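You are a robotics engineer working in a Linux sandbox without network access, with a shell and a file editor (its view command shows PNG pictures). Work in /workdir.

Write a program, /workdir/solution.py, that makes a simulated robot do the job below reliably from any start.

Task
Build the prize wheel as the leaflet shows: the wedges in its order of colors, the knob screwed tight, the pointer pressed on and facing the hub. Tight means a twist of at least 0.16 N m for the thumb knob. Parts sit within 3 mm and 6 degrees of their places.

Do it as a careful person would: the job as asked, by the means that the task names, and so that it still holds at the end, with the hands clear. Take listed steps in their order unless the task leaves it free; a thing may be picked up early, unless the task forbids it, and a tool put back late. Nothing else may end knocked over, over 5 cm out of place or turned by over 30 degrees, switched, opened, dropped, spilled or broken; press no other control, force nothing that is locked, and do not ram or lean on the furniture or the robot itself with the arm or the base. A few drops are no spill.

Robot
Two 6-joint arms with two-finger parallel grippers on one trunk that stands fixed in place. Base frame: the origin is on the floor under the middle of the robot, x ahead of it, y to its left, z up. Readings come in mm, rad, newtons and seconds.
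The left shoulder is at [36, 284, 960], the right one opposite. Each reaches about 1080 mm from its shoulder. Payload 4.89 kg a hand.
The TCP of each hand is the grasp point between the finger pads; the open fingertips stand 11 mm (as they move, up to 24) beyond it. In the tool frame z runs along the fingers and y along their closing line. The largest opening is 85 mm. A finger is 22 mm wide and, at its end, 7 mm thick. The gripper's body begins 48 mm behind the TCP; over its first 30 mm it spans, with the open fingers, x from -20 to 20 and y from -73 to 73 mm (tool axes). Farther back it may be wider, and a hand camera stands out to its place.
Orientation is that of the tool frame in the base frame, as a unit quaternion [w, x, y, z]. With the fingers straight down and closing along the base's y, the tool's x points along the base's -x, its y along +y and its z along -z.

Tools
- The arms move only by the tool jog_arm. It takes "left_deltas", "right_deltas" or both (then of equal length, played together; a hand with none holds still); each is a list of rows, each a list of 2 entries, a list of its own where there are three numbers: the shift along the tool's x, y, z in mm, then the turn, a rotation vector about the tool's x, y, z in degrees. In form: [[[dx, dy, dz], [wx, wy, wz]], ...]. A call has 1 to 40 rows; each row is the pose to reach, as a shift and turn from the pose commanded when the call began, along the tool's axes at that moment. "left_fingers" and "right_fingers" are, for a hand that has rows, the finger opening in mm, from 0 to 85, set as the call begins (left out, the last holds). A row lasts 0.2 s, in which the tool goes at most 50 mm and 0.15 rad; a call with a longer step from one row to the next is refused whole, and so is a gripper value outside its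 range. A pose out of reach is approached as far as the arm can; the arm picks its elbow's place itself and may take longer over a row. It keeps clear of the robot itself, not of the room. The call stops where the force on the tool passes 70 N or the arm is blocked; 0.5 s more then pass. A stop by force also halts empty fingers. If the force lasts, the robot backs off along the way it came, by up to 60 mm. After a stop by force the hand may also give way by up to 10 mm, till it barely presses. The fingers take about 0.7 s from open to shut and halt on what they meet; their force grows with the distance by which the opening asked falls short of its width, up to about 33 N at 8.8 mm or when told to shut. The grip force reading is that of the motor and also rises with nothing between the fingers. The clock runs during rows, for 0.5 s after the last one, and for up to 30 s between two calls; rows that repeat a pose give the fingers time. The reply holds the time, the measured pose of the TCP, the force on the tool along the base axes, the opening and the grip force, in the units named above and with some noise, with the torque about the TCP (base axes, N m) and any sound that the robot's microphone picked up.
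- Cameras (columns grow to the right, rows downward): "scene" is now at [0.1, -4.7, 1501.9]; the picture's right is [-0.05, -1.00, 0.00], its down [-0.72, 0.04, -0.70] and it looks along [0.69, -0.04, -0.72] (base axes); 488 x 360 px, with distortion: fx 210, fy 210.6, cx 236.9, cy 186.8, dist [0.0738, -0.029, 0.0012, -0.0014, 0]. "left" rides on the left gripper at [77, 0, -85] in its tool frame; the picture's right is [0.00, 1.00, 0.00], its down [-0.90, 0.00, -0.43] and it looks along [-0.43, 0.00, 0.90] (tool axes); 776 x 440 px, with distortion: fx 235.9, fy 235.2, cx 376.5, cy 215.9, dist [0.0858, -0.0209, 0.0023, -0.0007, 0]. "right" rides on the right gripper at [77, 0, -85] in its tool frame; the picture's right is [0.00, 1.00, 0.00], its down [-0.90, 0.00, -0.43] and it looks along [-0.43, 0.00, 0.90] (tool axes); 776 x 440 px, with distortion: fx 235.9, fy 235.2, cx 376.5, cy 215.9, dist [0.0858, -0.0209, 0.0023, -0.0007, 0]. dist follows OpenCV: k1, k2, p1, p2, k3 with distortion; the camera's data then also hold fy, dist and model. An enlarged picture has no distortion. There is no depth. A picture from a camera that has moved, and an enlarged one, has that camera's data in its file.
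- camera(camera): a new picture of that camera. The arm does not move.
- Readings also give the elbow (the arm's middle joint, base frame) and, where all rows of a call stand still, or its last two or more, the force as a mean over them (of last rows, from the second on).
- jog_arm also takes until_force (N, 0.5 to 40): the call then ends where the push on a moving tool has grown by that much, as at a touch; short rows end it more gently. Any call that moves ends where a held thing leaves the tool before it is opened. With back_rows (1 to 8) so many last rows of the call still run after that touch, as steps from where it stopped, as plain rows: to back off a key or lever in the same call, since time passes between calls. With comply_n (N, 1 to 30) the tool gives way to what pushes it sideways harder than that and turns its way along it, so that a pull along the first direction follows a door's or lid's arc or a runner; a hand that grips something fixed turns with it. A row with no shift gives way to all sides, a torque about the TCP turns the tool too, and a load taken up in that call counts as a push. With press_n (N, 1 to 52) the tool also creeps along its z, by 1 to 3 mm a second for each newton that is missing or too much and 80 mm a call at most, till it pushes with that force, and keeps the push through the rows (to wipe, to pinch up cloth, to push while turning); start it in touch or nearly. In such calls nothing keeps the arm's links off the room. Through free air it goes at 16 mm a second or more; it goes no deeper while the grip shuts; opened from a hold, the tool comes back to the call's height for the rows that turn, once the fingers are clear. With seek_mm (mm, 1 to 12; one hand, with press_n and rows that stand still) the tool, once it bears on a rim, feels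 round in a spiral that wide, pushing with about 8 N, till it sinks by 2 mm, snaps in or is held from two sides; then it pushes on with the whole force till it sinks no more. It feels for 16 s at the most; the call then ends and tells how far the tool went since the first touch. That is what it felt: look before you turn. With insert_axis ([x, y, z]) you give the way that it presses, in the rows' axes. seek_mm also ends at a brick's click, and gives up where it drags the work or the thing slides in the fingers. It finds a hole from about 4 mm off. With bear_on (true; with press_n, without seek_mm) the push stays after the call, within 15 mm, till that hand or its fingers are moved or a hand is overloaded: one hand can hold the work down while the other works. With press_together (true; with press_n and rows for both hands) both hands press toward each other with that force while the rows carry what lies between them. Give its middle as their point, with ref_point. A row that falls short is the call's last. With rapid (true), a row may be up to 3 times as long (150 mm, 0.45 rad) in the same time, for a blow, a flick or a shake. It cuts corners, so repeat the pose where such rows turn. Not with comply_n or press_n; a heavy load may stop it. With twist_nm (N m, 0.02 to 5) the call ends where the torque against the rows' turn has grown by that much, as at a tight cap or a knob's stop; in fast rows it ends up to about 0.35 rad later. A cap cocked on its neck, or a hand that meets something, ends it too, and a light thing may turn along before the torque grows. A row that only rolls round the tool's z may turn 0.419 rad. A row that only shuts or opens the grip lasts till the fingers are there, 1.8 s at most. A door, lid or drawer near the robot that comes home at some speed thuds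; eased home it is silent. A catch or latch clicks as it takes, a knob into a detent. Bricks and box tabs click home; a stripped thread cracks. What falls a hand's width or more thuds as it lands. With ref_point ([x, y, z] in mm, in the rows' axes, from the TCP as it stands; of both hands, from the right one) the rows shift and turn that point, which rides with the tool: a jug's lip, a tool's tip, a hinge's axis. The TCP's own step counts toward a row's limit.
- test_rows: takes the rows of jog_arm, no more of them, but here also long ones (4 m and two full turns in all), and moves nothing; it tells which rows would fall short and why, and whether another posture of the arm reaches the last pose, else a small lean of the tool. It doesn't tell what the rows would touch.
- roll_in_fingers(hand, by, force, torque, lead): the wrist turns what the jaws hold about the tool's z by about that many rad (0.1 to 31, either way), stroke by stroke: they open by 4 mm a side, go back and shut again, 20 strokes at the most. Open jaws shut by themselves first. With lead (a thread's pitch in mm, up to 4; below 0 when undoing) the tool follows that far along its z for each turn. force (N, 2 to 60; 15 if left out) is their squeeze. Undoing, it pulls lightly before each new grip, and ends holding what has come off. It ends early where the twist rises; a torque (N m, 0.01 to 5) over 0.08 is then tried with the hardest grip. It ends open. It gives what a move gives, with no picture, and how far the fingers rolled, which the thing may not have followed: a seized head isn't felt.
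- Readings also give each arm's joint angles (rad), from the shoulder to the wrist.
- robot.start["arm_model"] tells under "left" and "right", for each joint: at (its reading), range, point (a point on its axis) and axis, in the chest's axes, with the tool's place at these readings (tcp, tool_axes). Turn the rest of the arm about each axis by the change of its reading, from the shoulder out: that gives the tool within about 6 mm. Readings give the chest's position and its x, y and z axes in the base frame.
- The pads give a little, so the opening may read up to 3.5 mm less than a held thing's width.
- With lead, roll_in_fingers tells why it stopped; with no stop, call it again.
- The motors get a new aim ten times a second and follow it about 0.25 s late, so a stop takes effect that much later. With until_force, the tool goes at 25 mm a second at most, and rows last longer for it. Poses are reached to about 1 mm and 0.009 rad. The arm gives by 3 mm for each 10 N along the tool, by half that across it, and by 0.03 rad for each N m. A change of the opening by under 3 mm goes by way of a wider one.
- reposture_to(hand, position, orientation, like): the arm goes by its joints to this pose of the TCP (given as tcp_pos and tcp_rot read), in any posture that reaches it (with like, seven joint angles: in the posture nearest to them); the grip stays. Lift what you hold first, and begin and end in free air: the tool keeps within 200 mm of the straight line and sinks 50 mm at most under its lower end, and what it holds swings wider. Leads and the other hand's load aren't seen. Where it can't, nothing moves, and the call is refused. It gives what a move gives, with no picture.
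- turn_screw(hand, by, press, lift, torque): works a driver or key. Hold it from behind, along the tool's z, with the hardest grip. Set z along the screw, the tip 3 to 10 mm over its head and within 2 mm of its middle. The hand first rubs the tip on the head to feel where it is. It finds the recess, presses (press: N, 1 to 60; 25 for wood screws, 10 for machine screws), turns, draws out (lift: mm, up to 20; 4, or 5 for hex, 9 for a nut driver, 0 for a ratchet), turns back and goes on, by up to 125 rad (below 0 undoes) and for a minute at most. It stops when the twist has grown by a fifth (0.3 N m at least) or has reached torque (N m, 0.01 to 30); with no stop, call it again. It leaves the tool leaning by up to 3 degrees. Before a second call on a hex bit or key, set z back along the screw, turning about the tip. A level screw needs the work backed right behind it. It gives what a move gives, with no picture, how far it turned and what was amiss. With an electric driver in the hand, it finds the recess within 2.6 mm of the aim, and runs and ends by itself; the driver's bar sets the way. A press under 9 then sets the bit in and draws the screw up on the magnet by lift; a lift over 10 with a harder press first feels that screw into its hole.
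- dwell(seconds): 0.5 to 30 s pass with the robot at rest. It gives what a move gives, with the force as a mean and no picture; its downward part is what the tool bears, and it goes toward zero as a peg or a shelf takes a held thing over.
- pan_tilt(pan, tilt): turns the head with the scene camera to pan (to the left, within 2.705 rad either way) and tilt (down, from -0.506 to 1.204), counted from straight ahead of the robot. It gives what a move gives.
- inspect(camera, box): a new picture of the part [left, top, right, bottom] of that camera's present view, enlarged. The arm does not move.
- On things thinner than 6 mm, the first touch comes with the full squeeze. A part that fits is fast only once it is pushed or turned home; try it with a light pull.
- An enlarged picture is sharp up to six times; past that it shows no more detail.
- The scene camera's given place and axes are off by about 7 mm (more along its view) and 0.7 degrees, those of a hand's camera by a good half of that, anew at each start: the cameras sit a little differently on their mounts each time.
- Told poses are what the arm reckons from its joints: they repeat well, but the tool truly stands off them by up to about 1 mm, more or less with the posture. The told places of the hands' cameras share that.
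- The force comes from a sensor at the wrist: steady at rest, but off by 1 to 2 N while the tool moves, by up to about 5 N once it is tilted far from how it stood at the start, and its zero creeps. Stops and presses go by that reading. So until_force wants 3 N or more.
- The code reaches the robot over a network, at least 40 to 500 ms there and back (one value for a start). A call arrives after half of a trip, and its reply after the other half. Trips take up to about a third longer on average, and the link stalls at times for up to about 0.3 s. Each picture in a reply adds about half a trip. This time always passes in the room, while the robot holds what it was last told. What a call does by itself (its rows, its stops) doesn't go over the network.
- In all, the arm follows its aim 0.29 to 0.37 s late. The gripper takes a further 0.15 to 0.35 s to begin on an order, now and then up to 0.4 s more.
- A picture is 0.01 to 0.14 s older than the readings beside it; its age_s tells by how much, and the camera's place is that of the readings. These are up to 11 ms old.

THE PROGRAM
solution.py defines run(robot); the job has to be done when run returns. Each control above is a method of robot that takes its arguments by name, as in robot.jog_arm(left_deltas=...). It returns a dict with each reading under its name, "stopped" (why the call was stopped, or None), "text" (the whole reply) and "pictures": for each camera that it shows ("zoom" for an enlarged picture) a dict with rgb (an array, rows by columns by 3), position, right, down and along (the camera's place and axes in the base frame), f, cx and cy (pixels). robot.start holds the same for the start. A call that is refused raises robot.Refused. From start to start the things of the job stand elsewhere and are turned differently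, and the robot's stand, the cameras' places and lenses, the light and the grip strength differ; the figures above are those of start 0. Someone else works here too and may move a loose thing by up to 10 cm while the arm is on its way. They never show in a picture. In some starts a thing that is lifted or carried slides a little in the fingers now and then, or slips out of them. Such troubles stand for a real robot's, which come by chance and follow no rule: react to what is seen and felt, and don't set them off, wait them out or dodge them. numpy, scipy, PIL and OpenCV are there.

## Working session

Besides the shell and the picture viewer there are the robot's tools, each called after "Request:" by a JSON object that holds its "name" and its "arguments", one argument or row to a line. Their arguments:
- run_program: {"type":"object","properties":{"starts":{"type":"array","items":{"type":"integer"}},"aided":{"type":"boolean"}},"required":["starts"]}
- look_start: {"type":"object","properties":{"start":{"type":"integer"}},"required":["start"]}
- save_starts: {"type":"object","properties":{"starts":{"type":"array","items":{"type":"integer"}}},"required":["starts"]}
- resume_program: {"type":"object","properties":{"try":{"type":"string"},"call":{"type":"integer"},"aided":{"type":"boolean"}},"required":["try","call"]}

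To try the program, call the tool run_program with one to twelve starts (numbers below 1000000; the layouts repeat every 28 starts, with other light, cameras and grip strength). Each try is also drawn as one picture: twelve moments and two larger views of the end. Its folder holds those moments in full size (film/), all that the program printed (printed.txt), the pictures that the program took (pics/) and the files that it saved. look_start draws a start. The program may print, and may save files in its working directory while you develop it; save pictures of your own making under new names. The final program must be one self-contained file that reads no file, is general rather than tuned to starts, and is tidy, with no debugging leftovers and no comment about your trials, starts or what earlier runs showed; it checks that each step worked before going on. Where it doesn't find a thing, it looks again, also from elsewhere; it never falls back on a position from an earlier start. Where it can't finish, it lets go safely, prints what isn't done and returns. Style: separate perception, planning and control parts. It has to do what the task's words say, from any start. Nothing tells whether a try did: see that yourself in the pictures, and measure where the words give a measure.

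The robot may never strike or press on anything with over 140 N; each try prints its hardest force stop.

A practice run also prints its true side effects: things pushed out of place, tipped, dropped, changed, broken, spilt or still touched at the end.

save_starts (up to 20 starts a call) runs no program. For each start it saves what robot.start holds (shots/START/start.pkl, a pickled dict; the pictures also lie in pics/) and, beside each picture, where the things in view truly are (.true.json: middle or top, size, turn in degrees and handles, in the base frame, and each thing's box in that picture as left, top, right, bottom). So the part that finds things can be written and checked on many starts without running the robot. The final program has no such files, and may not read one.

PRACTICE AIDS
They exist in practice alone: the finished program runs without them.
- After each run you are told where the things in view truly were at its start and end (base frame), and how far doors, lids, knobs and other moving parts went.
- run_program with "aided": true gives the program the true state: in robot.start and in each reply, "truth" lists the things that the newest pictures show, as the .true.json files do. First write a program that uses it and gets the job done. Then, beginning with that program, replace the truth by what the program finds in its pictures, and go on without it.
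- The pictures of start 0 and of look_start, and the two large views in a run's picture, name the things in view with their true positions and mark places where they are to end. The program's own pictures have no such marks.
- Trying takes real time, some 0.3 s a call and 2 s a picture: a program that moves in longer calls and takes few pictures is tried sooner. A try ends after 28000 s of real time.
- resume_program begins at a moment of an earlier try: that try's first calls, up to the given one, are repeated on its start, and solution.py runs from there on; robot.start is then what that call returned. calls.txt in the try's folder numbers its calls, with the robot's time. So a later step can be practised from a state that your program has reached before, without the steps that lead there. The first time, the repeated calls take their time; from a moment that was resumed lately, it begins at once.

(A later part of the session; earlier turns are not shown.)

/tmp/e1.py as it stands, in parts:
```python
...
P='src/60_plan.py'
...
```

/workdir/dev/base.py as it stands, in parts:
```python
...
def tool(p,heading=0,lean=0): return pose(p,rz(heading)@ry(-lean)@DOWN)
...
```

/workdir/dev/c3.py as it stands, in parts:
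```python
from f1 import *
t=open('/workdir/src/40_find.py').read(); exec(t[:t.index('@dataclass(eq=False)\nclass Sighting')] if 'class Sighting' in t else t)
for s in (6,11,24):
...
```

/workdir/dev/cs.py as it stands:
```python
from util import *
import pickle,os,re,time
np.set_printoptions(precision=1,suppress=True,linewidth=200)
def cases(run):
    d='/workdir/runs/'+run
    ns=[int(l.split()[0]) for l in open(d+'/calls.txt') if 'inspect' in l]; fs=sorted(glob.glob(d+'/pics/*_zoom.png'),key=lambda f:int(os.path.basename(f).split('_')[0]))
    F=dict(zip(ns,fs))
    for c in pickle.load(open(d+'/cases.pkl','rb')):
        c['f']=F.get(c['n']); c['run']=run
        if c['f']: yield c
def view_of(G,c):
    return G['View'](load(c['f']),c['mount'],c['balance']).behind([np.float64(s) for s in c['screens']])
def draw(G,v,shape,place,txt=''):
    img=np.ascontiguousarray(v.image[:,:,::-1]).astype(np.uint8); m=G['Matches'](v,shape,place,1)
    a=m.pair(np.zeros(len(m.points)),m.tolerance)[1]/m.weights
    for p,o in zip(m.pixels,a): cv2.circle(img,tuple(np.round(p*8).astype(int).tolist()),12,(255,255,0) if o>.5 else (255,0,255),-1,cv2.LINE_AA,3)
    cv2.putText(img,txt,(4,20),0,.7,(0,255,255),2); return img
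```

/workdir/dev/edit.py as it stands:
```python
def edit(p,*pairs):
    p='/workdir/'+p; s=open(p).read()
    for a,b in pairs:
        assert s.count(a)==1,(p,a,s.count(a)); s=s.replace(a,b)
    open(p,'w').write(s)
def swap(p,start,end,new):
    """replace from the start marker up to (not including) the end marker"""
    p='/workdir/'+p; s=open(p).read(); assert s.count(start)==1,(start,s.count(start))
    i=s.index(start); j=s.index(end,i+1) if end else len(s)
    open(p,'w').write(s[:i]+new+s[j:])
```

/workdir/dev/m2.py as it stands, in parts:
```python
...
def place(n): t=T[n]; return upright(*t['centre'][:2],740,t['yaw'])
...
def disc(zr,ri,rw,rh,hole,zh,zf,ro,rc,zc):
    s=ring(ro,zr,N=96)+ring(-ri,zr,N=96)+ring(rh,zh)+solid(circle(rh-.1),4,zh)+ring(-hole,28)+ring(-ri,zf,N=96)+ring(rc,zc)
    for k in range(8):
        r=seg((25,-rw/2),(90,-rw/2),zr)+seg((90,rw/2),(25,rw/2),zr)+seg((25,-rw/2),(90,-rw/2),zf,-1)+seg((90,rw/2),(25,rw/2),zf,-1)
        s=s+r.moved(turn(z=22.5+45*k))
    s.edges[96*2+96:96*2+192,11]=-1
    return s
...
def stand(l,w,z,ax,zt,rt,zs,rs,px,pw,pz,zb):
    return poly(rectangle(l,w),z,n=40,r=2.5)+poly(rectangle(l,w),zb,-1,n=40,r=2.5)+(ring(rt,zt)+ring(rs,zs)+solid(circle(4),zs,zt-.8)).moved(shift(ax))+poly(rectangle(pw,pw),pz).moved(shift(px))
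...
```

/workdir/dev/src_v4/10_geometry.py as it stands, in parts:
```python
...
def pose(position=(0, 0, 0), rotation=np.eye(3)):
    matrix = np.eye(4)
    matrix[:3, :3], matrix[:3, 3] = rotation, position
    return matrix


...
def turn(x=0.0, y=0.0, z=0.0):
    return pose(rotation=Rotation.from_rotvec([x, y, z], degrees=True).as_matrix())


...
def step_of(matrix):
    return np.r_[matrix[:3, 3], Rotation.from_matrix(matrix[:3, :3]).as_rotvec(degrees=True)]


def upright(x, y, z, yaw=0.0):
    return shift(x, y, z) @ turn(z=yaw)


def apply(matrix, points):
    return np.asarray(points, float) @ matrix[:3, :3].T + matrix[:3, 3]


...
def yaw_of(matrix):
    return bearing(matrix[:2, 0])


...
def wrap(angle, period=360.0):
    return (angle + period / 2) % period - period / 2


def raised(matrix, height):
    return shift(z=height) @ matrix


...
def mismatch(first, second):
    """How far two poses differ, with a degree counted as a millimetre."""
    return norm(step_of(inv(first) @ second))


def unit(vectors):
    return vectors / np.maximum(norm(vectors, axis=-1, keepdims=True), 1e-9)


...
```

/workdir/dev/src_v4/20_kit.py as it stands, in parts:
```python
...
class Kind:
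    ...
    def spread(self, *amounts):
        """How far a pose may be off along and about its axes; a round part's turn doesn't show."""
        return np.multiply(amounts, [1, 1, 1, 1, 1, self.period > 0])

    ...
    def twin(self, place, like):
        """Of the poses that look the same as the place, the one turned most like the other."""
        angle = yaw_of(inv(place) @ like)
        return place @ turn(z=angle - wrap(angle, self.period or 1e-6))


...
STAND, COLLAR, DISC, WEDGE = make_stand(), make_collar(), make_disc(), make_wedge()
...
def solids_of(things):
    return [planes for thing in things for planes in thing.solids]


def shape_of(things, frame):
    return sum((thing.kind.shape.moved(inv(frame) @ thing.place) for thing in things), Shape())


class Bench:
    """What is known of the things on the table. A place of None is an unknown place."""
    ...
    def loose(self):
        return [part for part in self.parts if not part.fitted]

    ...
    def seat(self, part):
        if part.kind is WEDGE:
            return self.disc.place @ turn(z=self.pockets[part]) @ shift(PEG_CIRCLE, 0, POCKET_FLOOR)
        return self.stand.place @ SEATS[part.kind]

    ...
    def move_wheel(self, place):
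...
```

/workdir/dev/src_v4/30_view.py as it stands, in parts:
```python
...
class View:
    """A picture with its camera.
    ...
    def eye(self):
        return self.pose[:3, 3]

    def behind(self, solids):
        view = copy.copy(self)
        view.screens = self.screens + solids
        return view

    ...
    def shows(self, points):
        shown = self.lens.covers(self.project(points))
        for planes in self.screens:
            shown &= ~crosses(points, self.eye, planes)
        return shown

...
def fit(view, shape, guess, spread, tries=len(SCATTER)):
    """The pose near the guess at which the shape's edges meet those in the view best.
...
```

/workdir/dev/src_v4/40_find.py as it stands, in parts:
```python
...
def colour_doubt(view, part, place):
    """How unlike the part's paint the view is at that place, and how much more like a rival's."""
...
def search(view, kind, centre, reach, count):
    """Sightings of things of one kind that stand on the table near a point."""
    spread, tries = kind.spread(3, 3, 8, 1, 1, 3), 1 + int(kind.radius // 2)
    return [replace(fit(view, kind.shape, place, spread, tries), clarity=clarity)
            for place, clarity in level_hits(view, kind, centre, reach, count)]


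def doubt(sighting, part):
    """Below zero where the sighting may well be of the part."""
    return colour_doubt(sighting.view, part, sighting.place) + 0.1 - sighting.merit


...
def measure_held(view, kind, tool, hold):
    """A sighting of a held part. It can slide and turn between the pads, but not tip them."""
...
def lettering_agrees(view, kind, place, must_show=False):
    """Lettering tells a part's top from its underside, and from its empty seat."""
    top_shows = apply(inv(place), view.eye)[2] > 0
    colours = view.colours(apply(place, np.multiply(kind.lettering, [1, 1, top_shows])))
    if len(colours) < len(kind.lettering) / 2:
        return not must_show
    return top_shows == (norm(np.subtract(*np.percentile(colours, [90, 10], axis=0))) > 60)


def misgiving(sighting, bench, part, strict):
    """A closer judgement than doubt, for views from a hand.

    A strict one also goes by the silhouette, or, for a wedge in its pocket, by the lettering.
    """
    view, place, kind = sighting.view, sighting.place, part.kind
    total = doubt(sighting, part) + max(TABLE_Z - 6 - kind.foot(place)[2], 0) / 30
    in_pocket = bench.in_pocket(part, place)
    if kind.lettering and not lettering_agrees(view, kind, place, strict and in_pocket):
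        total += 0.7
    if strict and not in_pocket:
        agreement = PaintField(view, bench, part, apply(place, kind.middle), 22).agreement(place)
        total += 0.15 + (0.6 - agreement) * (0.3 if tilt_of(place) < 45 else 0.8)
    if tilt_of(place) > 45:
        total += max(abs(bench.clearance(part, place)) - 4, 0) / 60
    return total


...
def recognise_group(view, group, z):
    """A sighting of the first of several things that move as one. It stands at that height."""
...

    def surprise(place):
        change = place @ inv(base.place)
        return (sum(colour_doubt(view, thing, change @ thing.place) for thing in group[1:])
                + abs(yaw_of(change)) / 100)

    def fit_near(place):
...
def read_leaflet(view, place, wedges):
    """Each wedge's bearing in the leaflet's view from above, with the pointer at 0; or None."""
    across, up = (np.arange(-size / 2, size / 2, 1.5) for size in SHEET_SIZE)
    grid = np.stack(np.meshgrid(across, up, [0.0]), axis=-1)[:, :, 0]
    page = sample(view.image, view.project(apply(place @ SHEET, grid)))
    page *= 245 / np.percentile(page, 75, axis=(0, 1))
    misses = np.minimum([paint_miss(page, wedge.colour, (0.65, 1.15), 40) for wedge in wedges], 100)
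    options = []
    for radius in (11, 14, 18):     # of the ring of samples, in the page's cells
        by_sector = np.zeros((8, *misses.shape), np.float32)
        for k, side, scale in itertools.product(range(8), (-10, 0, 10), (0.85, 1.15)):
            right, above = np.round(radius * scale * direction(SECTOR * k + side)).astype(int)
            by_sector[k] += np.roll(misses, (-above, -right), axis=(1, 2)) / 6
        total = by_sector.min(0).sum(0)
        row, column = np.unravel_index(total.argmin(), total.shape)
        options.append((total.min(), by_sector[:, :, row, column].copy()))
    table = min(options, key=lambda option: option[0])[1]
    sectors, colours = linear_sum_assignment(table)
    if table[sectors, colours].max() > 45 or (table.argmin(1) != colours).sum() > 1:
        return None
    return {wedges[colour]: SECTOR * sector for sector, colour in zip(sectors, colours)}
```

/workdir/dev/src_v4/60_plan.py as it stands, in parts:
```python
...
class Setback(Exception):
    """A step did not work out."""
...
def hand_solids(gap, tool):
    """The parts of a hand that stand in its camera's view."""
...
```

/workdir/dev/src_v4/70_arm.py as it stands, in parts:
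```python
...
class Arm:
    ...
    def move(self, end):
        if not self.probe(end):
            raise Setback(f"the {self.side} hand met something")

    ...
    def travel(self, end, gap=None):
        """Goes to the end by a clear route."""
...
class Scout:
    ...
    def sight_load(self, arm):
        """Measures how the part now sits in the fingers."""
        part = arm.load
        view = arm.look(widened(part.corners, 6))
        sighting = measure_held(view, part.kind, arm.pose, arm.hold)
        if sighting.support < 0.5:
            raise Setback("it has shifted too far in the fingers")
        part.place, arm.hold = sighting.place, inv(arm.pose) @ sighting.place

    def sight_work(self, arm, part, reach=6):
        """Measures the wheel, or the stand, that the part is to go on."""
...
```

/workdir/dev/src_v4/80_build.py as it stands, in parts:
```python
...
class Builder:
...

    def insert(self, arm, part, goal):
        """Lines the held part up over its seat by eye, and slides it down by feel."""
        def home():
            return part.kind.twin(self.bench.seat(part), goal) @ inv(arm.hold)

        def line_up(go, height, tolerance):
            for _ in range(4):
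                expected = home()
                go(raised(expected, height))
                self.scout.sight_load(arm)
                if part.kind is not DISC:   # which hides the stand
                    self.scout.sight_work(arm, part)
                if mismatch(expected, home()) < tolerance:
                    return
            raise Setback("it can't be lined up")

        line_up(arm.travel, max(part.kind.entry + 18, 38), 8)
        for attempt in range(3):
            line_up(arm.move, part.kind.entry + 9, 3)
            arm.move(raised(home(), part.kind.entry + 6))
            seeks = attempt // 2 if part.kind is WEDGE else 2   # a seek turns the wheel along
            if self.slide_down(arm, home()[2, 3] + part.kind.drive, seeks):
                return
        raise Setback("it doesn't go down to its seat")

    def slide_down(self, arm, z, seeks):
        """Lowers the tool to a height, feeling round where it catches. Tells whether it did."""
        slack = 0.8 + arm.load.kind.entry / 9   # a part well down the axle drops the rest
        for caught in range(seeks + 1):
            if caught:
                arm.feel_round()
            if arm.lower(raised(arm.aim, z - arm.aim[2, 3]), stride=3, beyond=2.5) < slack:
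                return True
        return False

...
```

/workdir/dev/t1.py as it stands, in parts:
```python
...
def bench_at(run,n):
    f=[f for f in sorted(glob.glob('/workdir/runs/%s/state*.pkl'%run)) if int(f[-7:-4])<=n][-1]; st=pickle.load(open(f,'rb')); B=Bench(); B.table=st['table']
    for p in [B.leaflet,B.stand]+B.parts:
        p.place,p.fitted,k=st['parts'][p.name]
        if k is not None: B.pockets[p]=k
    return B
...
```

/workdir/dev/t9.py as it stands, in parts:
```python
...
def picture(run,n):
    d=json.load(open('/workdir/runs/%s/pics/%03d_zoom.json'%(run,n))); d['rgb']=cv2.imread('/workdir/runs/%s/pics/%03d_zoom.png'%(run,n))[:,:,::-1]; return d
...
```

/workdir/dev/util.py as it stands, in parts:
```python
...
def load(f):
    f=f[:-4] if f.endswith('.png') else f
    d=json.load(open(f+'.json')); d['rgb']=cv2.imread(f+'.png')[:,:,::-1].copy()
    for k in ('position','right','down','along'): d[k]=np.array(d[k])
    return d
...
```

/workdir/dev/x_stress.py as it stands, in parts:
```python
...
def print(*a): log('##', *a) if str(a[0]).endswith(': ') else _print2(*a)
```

View /tmp/m.png

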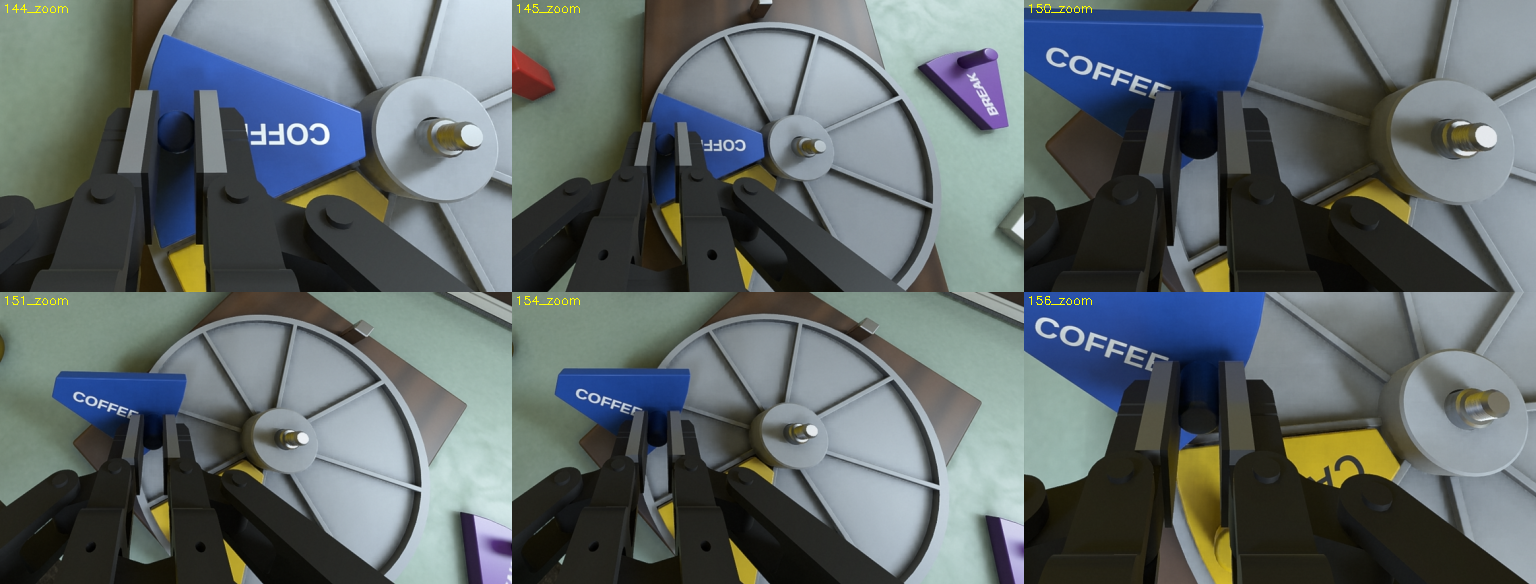

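```bash
cd /workdir && grep -H "group disc" runs/*/log.txt | python3 -c "
import sys,re
n=0
for l in sys.stdin:
    n+=1; m=re.search(r'moved \[.*?\] (-?[\d.]+)',l)
    if m and abs(float(m.group(1)))>12: print(re.sub(' +',' ',l.strip())[5:170])
print(n)"; cd dev; cat > t11.py <<'EOF'
from t1 import *
from t9 import picture
exec(src('60'))
run='024_start2827'
def bench(yaw):
    B=Bench(); B.stand.place=upright(845.5,74.5,740,-7); B.disc.place=upright(845.5,74.5,770,yaw); B.disc.fitted=True
    W={w.name.split()[0]:w for w in B.wedges}
    for k,n in enumerate('red white blue yellow purple green black orange'.split()): B.pockets[W[n]]=45*k
    W['yellow'].fitted=True; W['yellow'].place=B.seat(W['yellow']); return B,W
cam=pose([77,0,-85],np.column_stack([[0,1,0],unit(np.array([-.9,0,-.43])),unit(np.array([-.43,0,.9]))]))
def setup(n,yaw):
    B,W=bench(yaw); v=View(picture(run,n)); tool=v.told@inv(cam)
    b=W['blue']; b.place=raised(B.seat(b),38 if n==142 else 13)
    return B,W,v.behind(hand_solids(12,tool)).behind(solids_of([B.stand,b]))
if __name__=='__main__':
  for n,yaw in ((142,-7),(145,-7)):
    B,W,v=setup(n,yaw); y=W['yellow']
    s=fit(v,shape_of(B.wheel,B.disc.place),B.disc.place,DISC.spread(3,3,.5,.2,.2,4)); B.move_wheel(s.place); print(n,'sup %.2f yaw %.1f'%(s.support,yaw_of(s.place)))
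    for a in (-45,0,45,90):
        p=B.disc.place@turn(z=a)@inv(B.disc.place)@y.place
        print('  turn',a,'shown',[int(v.shows(apply(p,f)).sum()) for f in WEDGE.faces],'of',[len(f) for f in WEDGE.faces],'doubt %.2f'%colour_doubt(v,y,p))
    print('  ->',yaw_of(recognise_group(v,B.wheel,770).place))
EOF
python3 t11.py; sed -n 1,135p ../src/20_kit.py
```

```text
012_start11/log.txt:324 group disc [917.4 86. 769.9] y179.9 t0.1 sup 0.55 moved [40.7 1.5] -180.0 err [-0.4 -0. -0.1 -0. -0.1 -0.1] tilt 0 0.7s
012_start11/log.txt:333 group disc [917.3 86.1 769.8] y179.9 t0.2 sup 0.56 moved [0.5 0.2] -180.0 err [-0.3 -0.1 -0.2 -0.1 -0.2 -0.1] tilt 0 0.8s
012_start11/log.txt:348 group disc [917.1 85.8 770. ] y179.9 t0.1 sup 0.54 moved [40.6 1.5] 179.9 err [-0.1 0.2 -0. -0.1 -0.1 -0.1] tilt 0 0.7s
012_start27/log.txt:534 group disc [843.4 75.8 770. ] y-3.2 t0.1 sup 0.60 moved [-39.7 5.2] 180.0 err [ 0.4 0.8 0. 0.1 -0.1 -0.2] tilt 0 0.8s
012_start27/log.txt:649 group disc [843.1 75.7 770.3] y-3.2 t0.1 sup 0.62 moved [-0.1 0.1] -179.8 err [ 0. 0.7 0.3 0.1 -0.1 -0.2] tilt 0 0.6s
012_start3/log.txt:447 group disc [884.8 -68.6 770.2] y-91.1 t0.0 sup 0.70 moved [-0.9 40.1] 179.7 err [-0.3 -1.2 0.2 -0. -0. -0.1] tilt 0 0.8s
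012_start3/log.txt:471 group disc [884.8 -68.9 770.1] y-91.2 t0.0 sup 0.72 moved [-0. -0.1] -179.9 err [-0.1 -0.2 0.1 0. -0. -0.2] tilt 0 0.7s
1532
142 sup 0.59 yaw -7.6
  turn -45 shown [0, 0] of [28, 18] doubt 1.00
  turn 0 shown [3, 0] of [28, 18] doubt 3.77
  turn 45 shown [0, 0] of [28, 18] doubt 1.00
  turn 90 shown [14, 0] of [28, 18] doubt 1.81
  -> -52.48455517552115
145 sup 0.50 yaw -6.6
  turn -45 shown [0, 0] of [28, 18] doubt 1.00
  turn 0 shown [4, 0] of [28, 18] doubt 3.01
  turn 45 shown [0, 0] of [28, 18] doubt 1.00
  turn 90 shown [14, 18] of [28, 18] doubt 2.50
  -> 37.4859701550084
# ======================================================================
# The kit. A part's origin lies on its underside, below the place where it is gripped.
# ======================================================================

TABLE_Z, TABLE_SIZE = 740.0, np.array([700.0, 1300.0])
BOARD_TOP, AXLE_SHOULDER, AXLE_TOP = 20.0, 64.5, 75.7
POST_X, POST_TOP = 124.0, 40.0
POCKET_FLOOR, RIB_TOP, PEG_CIRCLE = 6.0, 10.0, 83.0
SECTOR = 45.0
THREAD_PITCH = 1.25

# The middle of the leaflet's face, from the middle of its foot: x to the right, y up the page.
SHEET_SIZE = (420, 298)
SHEET = turn(z=-90) @ turn(x=60) @ shift(y=SHEET_SIZE[1] / 2)

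TABLE_COLOUR = (170, 195, 175)
WEDGE_COLOURS = {
    "red": (205, 55, 50), "orange": (235, 125, 40), "yellow": (240, 205, 50),
    "green": (45, 150, 70), "blue": (40, 90, 190), "purple": (125, 60, 175),
    "white": (235, 235, 230), "black": (45, 45, 48),
}


@dataclass(eq=False)
class Pinch:
    """A way to grip a toppled part: the pads close on a frame's origin, along its y axis."""
    frame: np.ndarray
    width: float


@dataclass(eq=False)
class Kind:
    """What is known of one sort of part."""
    shape: Shape
    plan: Shape             # level edges by which it is searched for
    footprint: np.ndarray
    period: float           # the turn after which it looks the same; 0 if round
    faces: tuple = ()       # patches of points that show its colour
    width: float = 0.0      # between the fingers
    tip_height: float = 0.0  # of the fingertips when it is gripped
    entry: float = 0.0      # its way from first touch to its seat
    drive: float = 0.0      # the last of that way, which takes screwing or pressing
    grips: tuple = tuple(range(-180, 180, 15))  # headings at which it can be gripped
    pinches: tuple = ()     # none for a part that is too flat to topple
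    stances: tuple = ()     # attitudes other than upright in which it can be let go
    lettering: tuple = ()   # points on the word that is printed on its top

    @property
    def height(self):
        return self.shape.points[:, 2].max()

    @property
    def radius(self):
        return norm(self.footprint, axis=1).max()

    @property
    def corners(self):
        return np.vstack([at_height(self.footprint, z) for z in (0, self.height)])

    def middle(self):
        return (self.shape.points.min(0) + self.shape.points.max(0)) / 2

    def size(self):
        """The radius of a ball round its middle that holds it."""
        return norm(self.shape.points - self.middle, axis=1).max()

    def foot(self, place):
        """Its lowest point at a place."""
        points = apply(place, self.shape.points)
        return points[points[:, 2].argmin()]

    def spread(self, *amounts):
        """How far a pose may be off along and about its axes; a round part's turn doesn't show."""
        return np.multiply(amounts, [1, 1, 1, 1, 1, self.period > 0])

    def lookalikes(self, place):
        """The poses in which the plan looks as it does at this place."""
        middle = self.plan.points.mean(0)
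        return [place @ shift(*middle) @ turn(z=angle) @ shift(*-middle)
                for angle in np.arange(0, 360, min(self.period, 180))]

    def twin(self, place, like):
        """Of the poses that look the same as the place, the one turned most like the other."""
        angle = yaw_of(inv(place) @ like)
        return place @ turn(z=angle - wrap(angle, self.period or 1e-6))


def hole(radius, z, facing=1, weight=1.0):
    return loop(circle(radius, 24)[::-1], z, facing, weight=weight)


def make_stand():
    board = rectangle(250, 210) + [20, 0]
    axle = (loop(circle(3, 24), AXLE_TOP) + loop(circle(6, 24), AXLE_SHOULDER - 0.9)
            + solid(circle(4, 12), AXLE_SHOULDER, AXLE_TOP - 1)
            + solid(circle(6, 12), BOARD_TOP, AXLE_SHOULDER - 1))
    post = rectangle(11.3, 11.3) + [POST_X, 0]
    shape = (prism(board, 0, BOARD_TOP, rounding=2.5, spacing=6) + axle
             + loop(post, POST_TOP, spacing=1.5) + solid(post, BOARD_TOP, POST_TOP))
    return Kind(shape, loop(board, BOARD_TOP - 1), board, 360)


def make_collar():
    rim = circle(25)
    shape = prism(rim, 0.8, 9.2) + hole(6.35, 9.2)
    return Kind(shape, loop(rim, 9.2) + hole(6.5, 9.2), circle(25, 16), 0,
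                (at_height(circle(16), 10),), width=50, tip_height=1.5, entry=AXLE_TOP - BOARD_TOP)


def make_disc():
    rib = loop(rectangle(66, 2.9) + [58, 0], RIB_TOP, spacing=4)
    rib.edges = rib.edges[np.abs(rib.edges[:, 3]) > 0.5]
    plan = (loop(circle(100, 96), RIB_TOP, spacing=9)
            + loop(circle(95, 96)[::-1], RIB_TOP, spacing=9))
    for k in range(8):
        plan += rib.moved(turn(z=SECTOR * (k + 0.5)))
    hub = (loop(circle(20, 32), 27, rounding=0.01, spacing=4) + loop(circle(19, 32), 28, spacing=4)
           + hole(6.2, 28, weight=0.5) + solid(circle(20, 24), POCKET_FLOOR, 27))
    return Kind(plan + hub + solid(circle(100, 32), 0, RIB_TOP), plan, circle(100, 24), SECTOR,
                width=40, tip_height=13, entry=AXLE_TOP - BOARD_TOP - 10)


def make_wedge():
    arc = 94.4 * direction(np.linspace(-21.2, 21.2, 9))
    plate = np.vstack([[[22.7, 7.1], [22.7, -7.1]], arc]) - [PEG_CIRCLE, 0]
    shape = prism(plate, 0, 8, spacing=2) + prism(circle(6, 16), 8, 26, rounding=1, foot=0.1)
    lettering = tuple(itertools.product(np.arange(44, 72, 0.5) - PEG_CIRCLE, (-2, 0, 2), [8]))
    blank = np.vstack([r * direction(np.array([-17, -13, 13, 17])) for r in range(56, 91, 5)])
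    peg = np.vstack([at_height(circle(1.5, 6), z) for z in (12, 14, 16)])
    stances = tuple(turn(x=way * tilt) for tilt in (20, 40, 50, 60, 145) for way in (1, -1))
    return Kind(shape, loop(plate, 8), plate, 360, (at_height(blank - [PEG_CIRCLE, 0], 8), peg),
                width=12, tip_height=10, entry=RIB_TOP - POCKET_FLOOR, lettering=lettering,
                pinches=(Pinch(upright(-24.5, 0, 2, 90), 71.7),), stances=stances)
```

```bash
cd /workdir/dev && python3 - <<'EOF'
from edit import *
edit('src/40_find.py',
('''    def surprise(place):
        change = place @ inv(base.place)
        return (sum(colour_doubt(view, thing, change @ thing.place) for thing in group[1:])
                + abs(yaw_of(change)) / 100)
''','''    def evidence(thing, place):
        """1 where the thing shows in full, -1 where something else does, 0 where it is hidden."""
        shown = view.shows(apply(place, thing.kind.faces[0])).mean()
        return shown * (1 - 2 * min(colour_doubt(view, thing, place), 1))

    def surprise(place):
        change = place @ inv(base.place)
        return (np.sqrt(abs(yaw_of(change)) / 180)
                - sum(evidence(thing, change @ thing.place) for thing in group[1:]))
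'''))
EOF
python3 t11.py | grep -e '->'; cat > t12.py <<'EOF'
"""pocket counting margins, and colour of held parts"""
from t1 import *
from multiprocessing import Pool
def one(run):
    g,l=[],[]
    for c in cases(run):
        if c['what']=='sight': continue
        try: B=bench_at(run,c['n']-1)
        except (IndexError,KeyError): continue
        if c['what']=='group' and len(c['group'])>1 and c['group'][0][0]=='disc':
            v=view_of(G,c); P={p.name:p for p in B.parts}; D=c['group'][0][1]; sc=[]
            for a in range(0,360,45):
                ch=D@turn(z=a)@inv(D); e=0
                for name,pl in c['group'][1:]:
                    e+=v.shows(apply(ch@pl,P[name].kind.faces[0])).mean()*(1-2*min(colour_doubt(v,P[name],ch@pl),1))
                sc.append(e)
            pr=np.sqrt(np.abs(wrap(np.arange(0,360,45)))/180)
            keep=min((pr-sc)[1:])+sc[0]
            back=min(min(np.delete(np.roll(pr,k)-sc,0))-(pr[k]-sc[0]) for k in range(1,8))
            g.append((keep,back,v.eye[2],len(c['group'])-1,run,c['n']))
        if c['what']=='load' and B.loose:
            p=B.loose[0]; v=view_of(G,c); s=measure_held(v,p.kind,c['tool'],c['hold'])
            sh=v.shows(apply(s.place,p.kind.faces[0])).mean() if p.kind.faces else 1
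            top=colour_doubt(v,replace(p,kind=replace(p.kind,faces=p.kind.faces[:1])),s.place)
            l.append((colour_doubt(v,p,s.place),top,s.support,sh,bool(p.kind.lettering) and not lettering_agrees(v,p.kind,s.place),p.name,run,c['n']))
    return g,l
if __name__=='__main__':
    runs=[os.path.basename(os.path.dirname(f)) for f in sorted(glob.glob('/workdir/runs/*/cases.pkl')) if '/016' not in f]
    R=Pool(2).map(one,runs); g=sorted(sum((r[0] for r in R),[])); l=sorted(sum((r[1] for r in R),[]),reverse=True)
    print(len(runs),len(g),len(l)); pickle.dump((g,l),open('/tmp/t12.pkl','wb'))
    for r in g[:8]: print('keep %.2f back %.2f eye %.0f'%r[:3],*r[3:])
    print('from above'); 
    for r in sorted([r for r in g if r[2]>955],key=lambda r:r[1])[:8]: print('keep %.2f back %.2f eye %.0f'%r[:3],*r[3:])
    for r in l[:14]: print('col %.2f top %.2f sup %.2f shown %.2f'%r[:4],*r[4:])
    print('lettering fails',[r[5:] for r in l if r[4]]); print('sup',sorted((round(r[2],2),r[5]) for r in l)[:12])
EOF
OMP_NUM_THREADS=1 timeout 570 python3 t12.py
```

```text
  -> -7.579140183492334
  -> -6.594830107897213multiprocessing.pool.RemoteTraceback: 
"""
Traceback (most recent call last):
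  File "/workdir/dev/t12.py", line 6, in one
    for c in cases(run):
             ~~~~~^^^^^
  File "/workdir/dev/cs.py", line 6, in cases
    ns=[int(l.split()[0]) for l in open(d+'/calls.txt') if 'inspect' in l]; fs=sorted(glob.glob(d+'/pics/*_zoom.png'),key=lambda f:int(os.path.basename(f).split('_')[0]))
                                   ~~~~^^^^^^^^^^^^^^^^
FileNotFoundError: [Errno 2] No such file or directory: '/workdir/runs/015_start13/calls.txt'
"""

The above exception was the direct cause of the following exception:

Traceback (most recent call last):
  File "/workdir/dev/t12.py", line 29, in <module>
    R=Pool(2).map(one,runs); g=sorted(sum((r[0] for r in R),[])); l=sorted(sum((r[1] for r in R),[]),reverse=True)
FileNotFoundError: [Errno 2] No such file or directory: '/workdir/runs/015_start13/calls.txt'
```

```bash
cd /workdir/dev && sed -i "s#if '/016' not in f\]#if f.split('/')[3][:3] in ('013','014','017','018','023') and os.path.exists(os.path.dirname(f)+'/calls.txt')]#" t12.py && OMP_NUM_THREADS=1 timeout 570 python3 t12.py
```

```text
32 610 501
keep 0.60 back -0.40 eye 961 1 017_start55 141
keep 0.60 back -0.40 eye 936 1 017_start55 144
keep 0.75 back -0.25 eye 957 1 017_start44 121
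keep 0.77 back -0.23 eye 961 1 017_start55 150
keep 0.81 back -0.19 eye 933 1 017_start44 124
keep 0.82 back -0.18 eye 951 1 023_start2816 108
keep 0.97 back -0.03 eye 925 1 023_start2816 111
keep 1.05 back -0.13 eye 886 1 023_start2819 132
from above
keep 1.37 back -0.50 eye 960 1 023_start2809 188
keep 1.06 back -0.44 eye 959 1 023_start2809 149
keep 0.60 back -0.40 eye 961 1 017_start55 141
keep 1.17 back -0.33 eye 960 1 023_start2809 179
keep 0.75 back -0.25 eye 957 1 017_start44 121
keep 0.77 back -0.23 eye 961 1 017_start55 150
keep 1.40 back 0.22 eye 959 1 017_start44 130
keep 2.12 back 0.62 eye 965 1 023_start2809 164
col 4.63 top 0.97 sup 0.94 shown 0.82 False red wedge 023_start2819 112
col 4.51 top 0.93 sup 0.92 shown 0.82 False red wedge 018_start53 153
col 4.47 top 0.96 sup 0.91 shown 0.82 False red wedge 023_start2819 106
col 4.43 top 0.90 sup 0.92 shown 0.82 False red wedge 018_start53 156
col 4.34 top 0.95 sup 0.94 shown 0.82 False red wedge 023_start2819 109
col 4.31 top 0.90 sup 0.92 shown 0.82 False red wedge 018_start88 128
col 4.19 top 0.87 sup 0.90 shown 0.86 False red wedge 018_start88 131
col 3.85 top 0.87 sup 0.96 shown 0.79 False red wedge 023_start2801 121
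col 3.82 top 0.79 sup 0.91 shown 0.96 False red wedge 018_start94 124
col 3.76 top 0.87 sup 0.95 shown 0.79 False red wedge 023_start2801 124
col 3.72 top 0.78 sup 0.92 shown 0.82 False red wedge 018_start55 133
col 3.66 top 0.76 sup 0.86 shown 0.82 False red wedge 018_start55 136
col 3.64 top 0.76 sup 0.94 shown 0.96 False red wedge 018_start94 121
col 3.61 top 0.74 sup 0.92 shown 0.93 False red wedge 017_start51 153
lettering fails []
sup [(np.float64(0.32), 'knob'), (np.float64(0.33), 'knob'), (np.float64(0.76), 'disc'), (np.float64(0.77), 'disc'), (np.float64(0.8), 'disc'), (np.float64(0.81), 'disc'), (np.float64(0.81), 'disc'), (np.float64(0.81), 'disc'), (np.float64(0.81), 'knob'), (np.float64(0.81), 'red wedge'), (np.float64(0.82), 'disc'), (np.float64(0.83), 'disc')]
```

```bash
cd /workdir/dev && python3 - <<'EOF'
from edit import *
swap('src/80_build.py','    def insert(','    def slide_down(','''    def insert(self, arm, part, goal):
        """Lines the held part up over its seat by eye, and slides it down by feel."""
        for attempt in range(3):
            home = self.line_up(arm, part, goal)
            arm.move(raised(home, part.kind.entry + 6))
            seeks = attempt // 2 if part.kind is WEDGE else 2   # a seek turns the wheel along
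            if self.slide_down(arm, home[2, 3] + part.kind.drive, seeks):
                return
        raise Setback("it doesn't go down to its seat")

    def line_up(self, arm, part, goal):
        """Goes high over the seat and only then low, looking each time. Gives the pose to reach."""
        def home():
            return part.kind.twin(self.bench.seat(part), goal) @ inv(arm.hold)

        for _ in range(7):
            expected = home()
            over_seat = mismatch(arm.aim, raised(expected, (arm.aim - expected)[2, 3])) < 8
            if over_seat:
                arm.move(raised(expected, part.kind.entry + 9))
            else:
                arm.travel(raised(expected, max(part.kind.entry + 18, 38)))
            self.scout.sight_load(arm)
            if part.kind is not DISC:   # which hides the stand
                self.scout.sight_work(arm, part)
            if over_seat and mismatch(expected, home()) < 3:
                return home()
        raise Setback("it can't be lined up")

''')
edit('src/70_arm.py',('        if sighting.support < 0.5:\n','        if sighting.support < 0.5 or not lettering_agrees(view, part.kind, sighting.place):\n'))
edit('src/40_find.py',
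('''    top_shows = apply(inv(place), view.eye)[2] > 0
''','''    if not kind.lettering:
        return True
    top_shows = apply(inv(place), view.eye)[2] > 0
'''),
('if kind.lettering and not lettering_agrees(','if not lettering_agrees('))
EOF
cat > t13.py <<'EOF'
from t11 import *
B,W,v=setup(144,-7); tool=v.told@inv(cam); hold=inv(tool)@raised(B.seat(W['blue']),13)
for n in (144,144,150,153,156):
    v=View(picture(run,n)); tool=v.told@inv(cam); v=v.behind(hand_solids(12,tool))
    s=measure_held(v,WEDGE,tool,hold); print(n,'%.2f'%s.support,step_of(inv(tool@hold)@s.place),lettering_agrees(v,WEDGE,s.place),v.shows(apply(s.place,WEDGE.lettering)).mean()); hold=inv(tool)@s.place
EOF
python3 t13.py; cd ..; python3 build.py final; python3 dev/lint.py; ls dev/*.py | tr '\n' ' '
```

```text
144 0.61 [-0.4  0.6  3.2  2.6  0.3 -0.8] True 0.42857142857142855
144 0.61 [-0.   0.  -0.   0.3  0.1 -0.1] True 0.42857142857142855
150 0.50 [ 1.1  5.9 -4.   6.4  0.   3.4] True 0.125
153 0.56 [ 0.9  1.3 -3.7  0.3 -0.5  1. ] True 0.041666666666666664
156 0.39 [-0.2  1.1  2.4 -0.1  0.4  3. ] True 0.10119047619047619
2121 lines
0 long lines of 2121
dev/base.py dev/c1.py dev/c2.py dev/c3.py dev/cs.py dev/e1.py dev/e2.py dev/e2b.py dev/e3.py dev/e4.py dev/edit.py dev/f1.py dev/f2.py dev/f3.py dev/g1.py dev/h1.py dev/hook.py dev/k1.py dev/l1.py dev/lint.py dev/m0.py dev/m1.py dev/m2.py dev/m3.py dev/old.py dev/p1.py dev/p2.py dev/q1.py dev/q2.py dev/r1.py dev/s1.py dev/s2.py dev/solution_019.py dev/solution_021.py dev/solution_024.py dev/t1.py dev/t10.py dev/t11.py dev/t12.py dev/t13.py dev/t2.py dev/t3.py dev/t4.py dev/t5.py dev/t9.py dev/util.py dev/w1.py dev/w2.py dev/w3.py dev/x_drop.py dev/x_pull.py dev/x_stress.py 
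```

```bash
cd /workdir/dev && sed -i "s#^    return B\$#    B.wedges.sort(key=lambda w: st['order'].index(w.name)); return B#" t1.py && sed -i "s#if c\['what'\]=='group' and len#if 0 and len#" t12.py && OMP_NUM_THREADS=1 timeout 570 python3 t12.py | cut -c1-150; sed -i "s#lettering_agrees(v,WEDGE,s.place),#'col %.2f'%colour_doubt(v,W['blue'],s.place),#" t13.py; python3 t13.py
```

```text
32 0 501
from above
col 0.48 top 0.04 sup 0.85 shown 0.75 False white wedge 018_start94 140
col 0.46 top 0.46 sup 0.33 shown 1.00 False knob 018_start86 623
col 0.43 top 0.04 sup 0.89 shown 0.75 False white wedge 018_start94 143
col 0.42 top 0.06 sup 0.87 shown 0.32 False blue wedge 023_start2809 178
col 0.42 top 0.42 sup 0.32 shown 1.00 False knob 018_start86 620
col 0.41 top 0.03 sup 0.91 shown 0.82 False white wedge 017_start44 138
col 0.37 top 0.05 sup 0.90 shown 0.32 False blue wedge 023_start2809 181
col 0.23 top 0.21 sup 0.91 shown 0.82 False yellow wedge 023_start2819 106
col 0.23 top 0.21 sup 0.94 shown 0.82 False yellow wedge 023_start2819 112
col 0.23 top 0.21 sup 0.94 shown 0.82 False yellow wedge 023_start2819 109
col 0.22 top 0.03 sup 0.93 shown 0.82 False white wedge 017_start44 141
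col 0.21 top 0.04 sup 0.89 shown 0.43 False blue wedge 023_start2809 148
col 0.20 top 0.04 sup 0.92 shown 0.82 False white wedge 023_start2816 125
col 0.18 top 0.14 sup 0.96 shown 0.79 False yellow wedge 023_start2801 121
lettering fails []
sup [(np.float64(0.32), 'knob'), (np.float64(0.33), 'knob'), (np.float64(0.76), 'disc'), (np.float64(0.77), 'disc'), (np.float64(0.8), 'disc'), (np.fl
144 0.61 [-0.4  0.6  3.2  2.6  0.3 -0.8] col 0.12 0.42857142857142855
144 0.61 [-0.   0.  -0.   0.3  0.1 -0.1] col 0.12 0.42857142857142855
150 0.50 [ 1.1  5.9 -4.   6.4  0.   3.4] col 1.32 0.125
153 0.56 [ 0.9  1.3 -3.7  0.3 -0.5  1. ] col 0.44 0.041666666666666664
156 0.39 [-0.2  1.1  2.4 -0.1  0.4  3. ] col 1.20 0.10119047619047619
```

```bash
cd /workdir/dev && python3 - <<'EOF'
from edit import *
import pickle
g,l=pickle.load(open('/tmp/t12.pkl','rb')); print(sorted((round(float(r[3]),2),r[5]) for r in l)[:8]); print(sorted((round(float(r[0]+.1-r[2]),2),r[5]) for r in l)[-6:])
edit('src/70_arm.py',('        if sighting.support < 0.5 or not lettering_agrees(view, part.kind, sighting.place):\n','        if sighting.support < 0.55 or doubt(sighting, part) > 0:\n'))
edit('src/40_find.py',
('''    if not kind.lettering:
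        return True
''',''),
('if not lettering_agrees(','if kind.lettering and not lettering_agrees('))
EOF
cd ..; python3 build.py final; python3 dev/lint.py; cp solution.py dev/solution_025.py
```

```text
[(0.32, 'blue wedge'), (0.32, 'blue wedge'), (0.43, 'blue wedge'), (0.5, 'green wedge'), (0.5, 'green wedge'), (0.5, 'green wedge'), (0.54, 'blue wedge'), (0.54, 'blue wedge')]
[(-0.4, 'white wedge'), (-0.36, 'white wedge'), (-0.34, 'blue wedge'), (-0.28, 'white wedge'), (0.2, 'knob'), (0.23, 'knob')]
2119 lines
0 long lines of 2119
```

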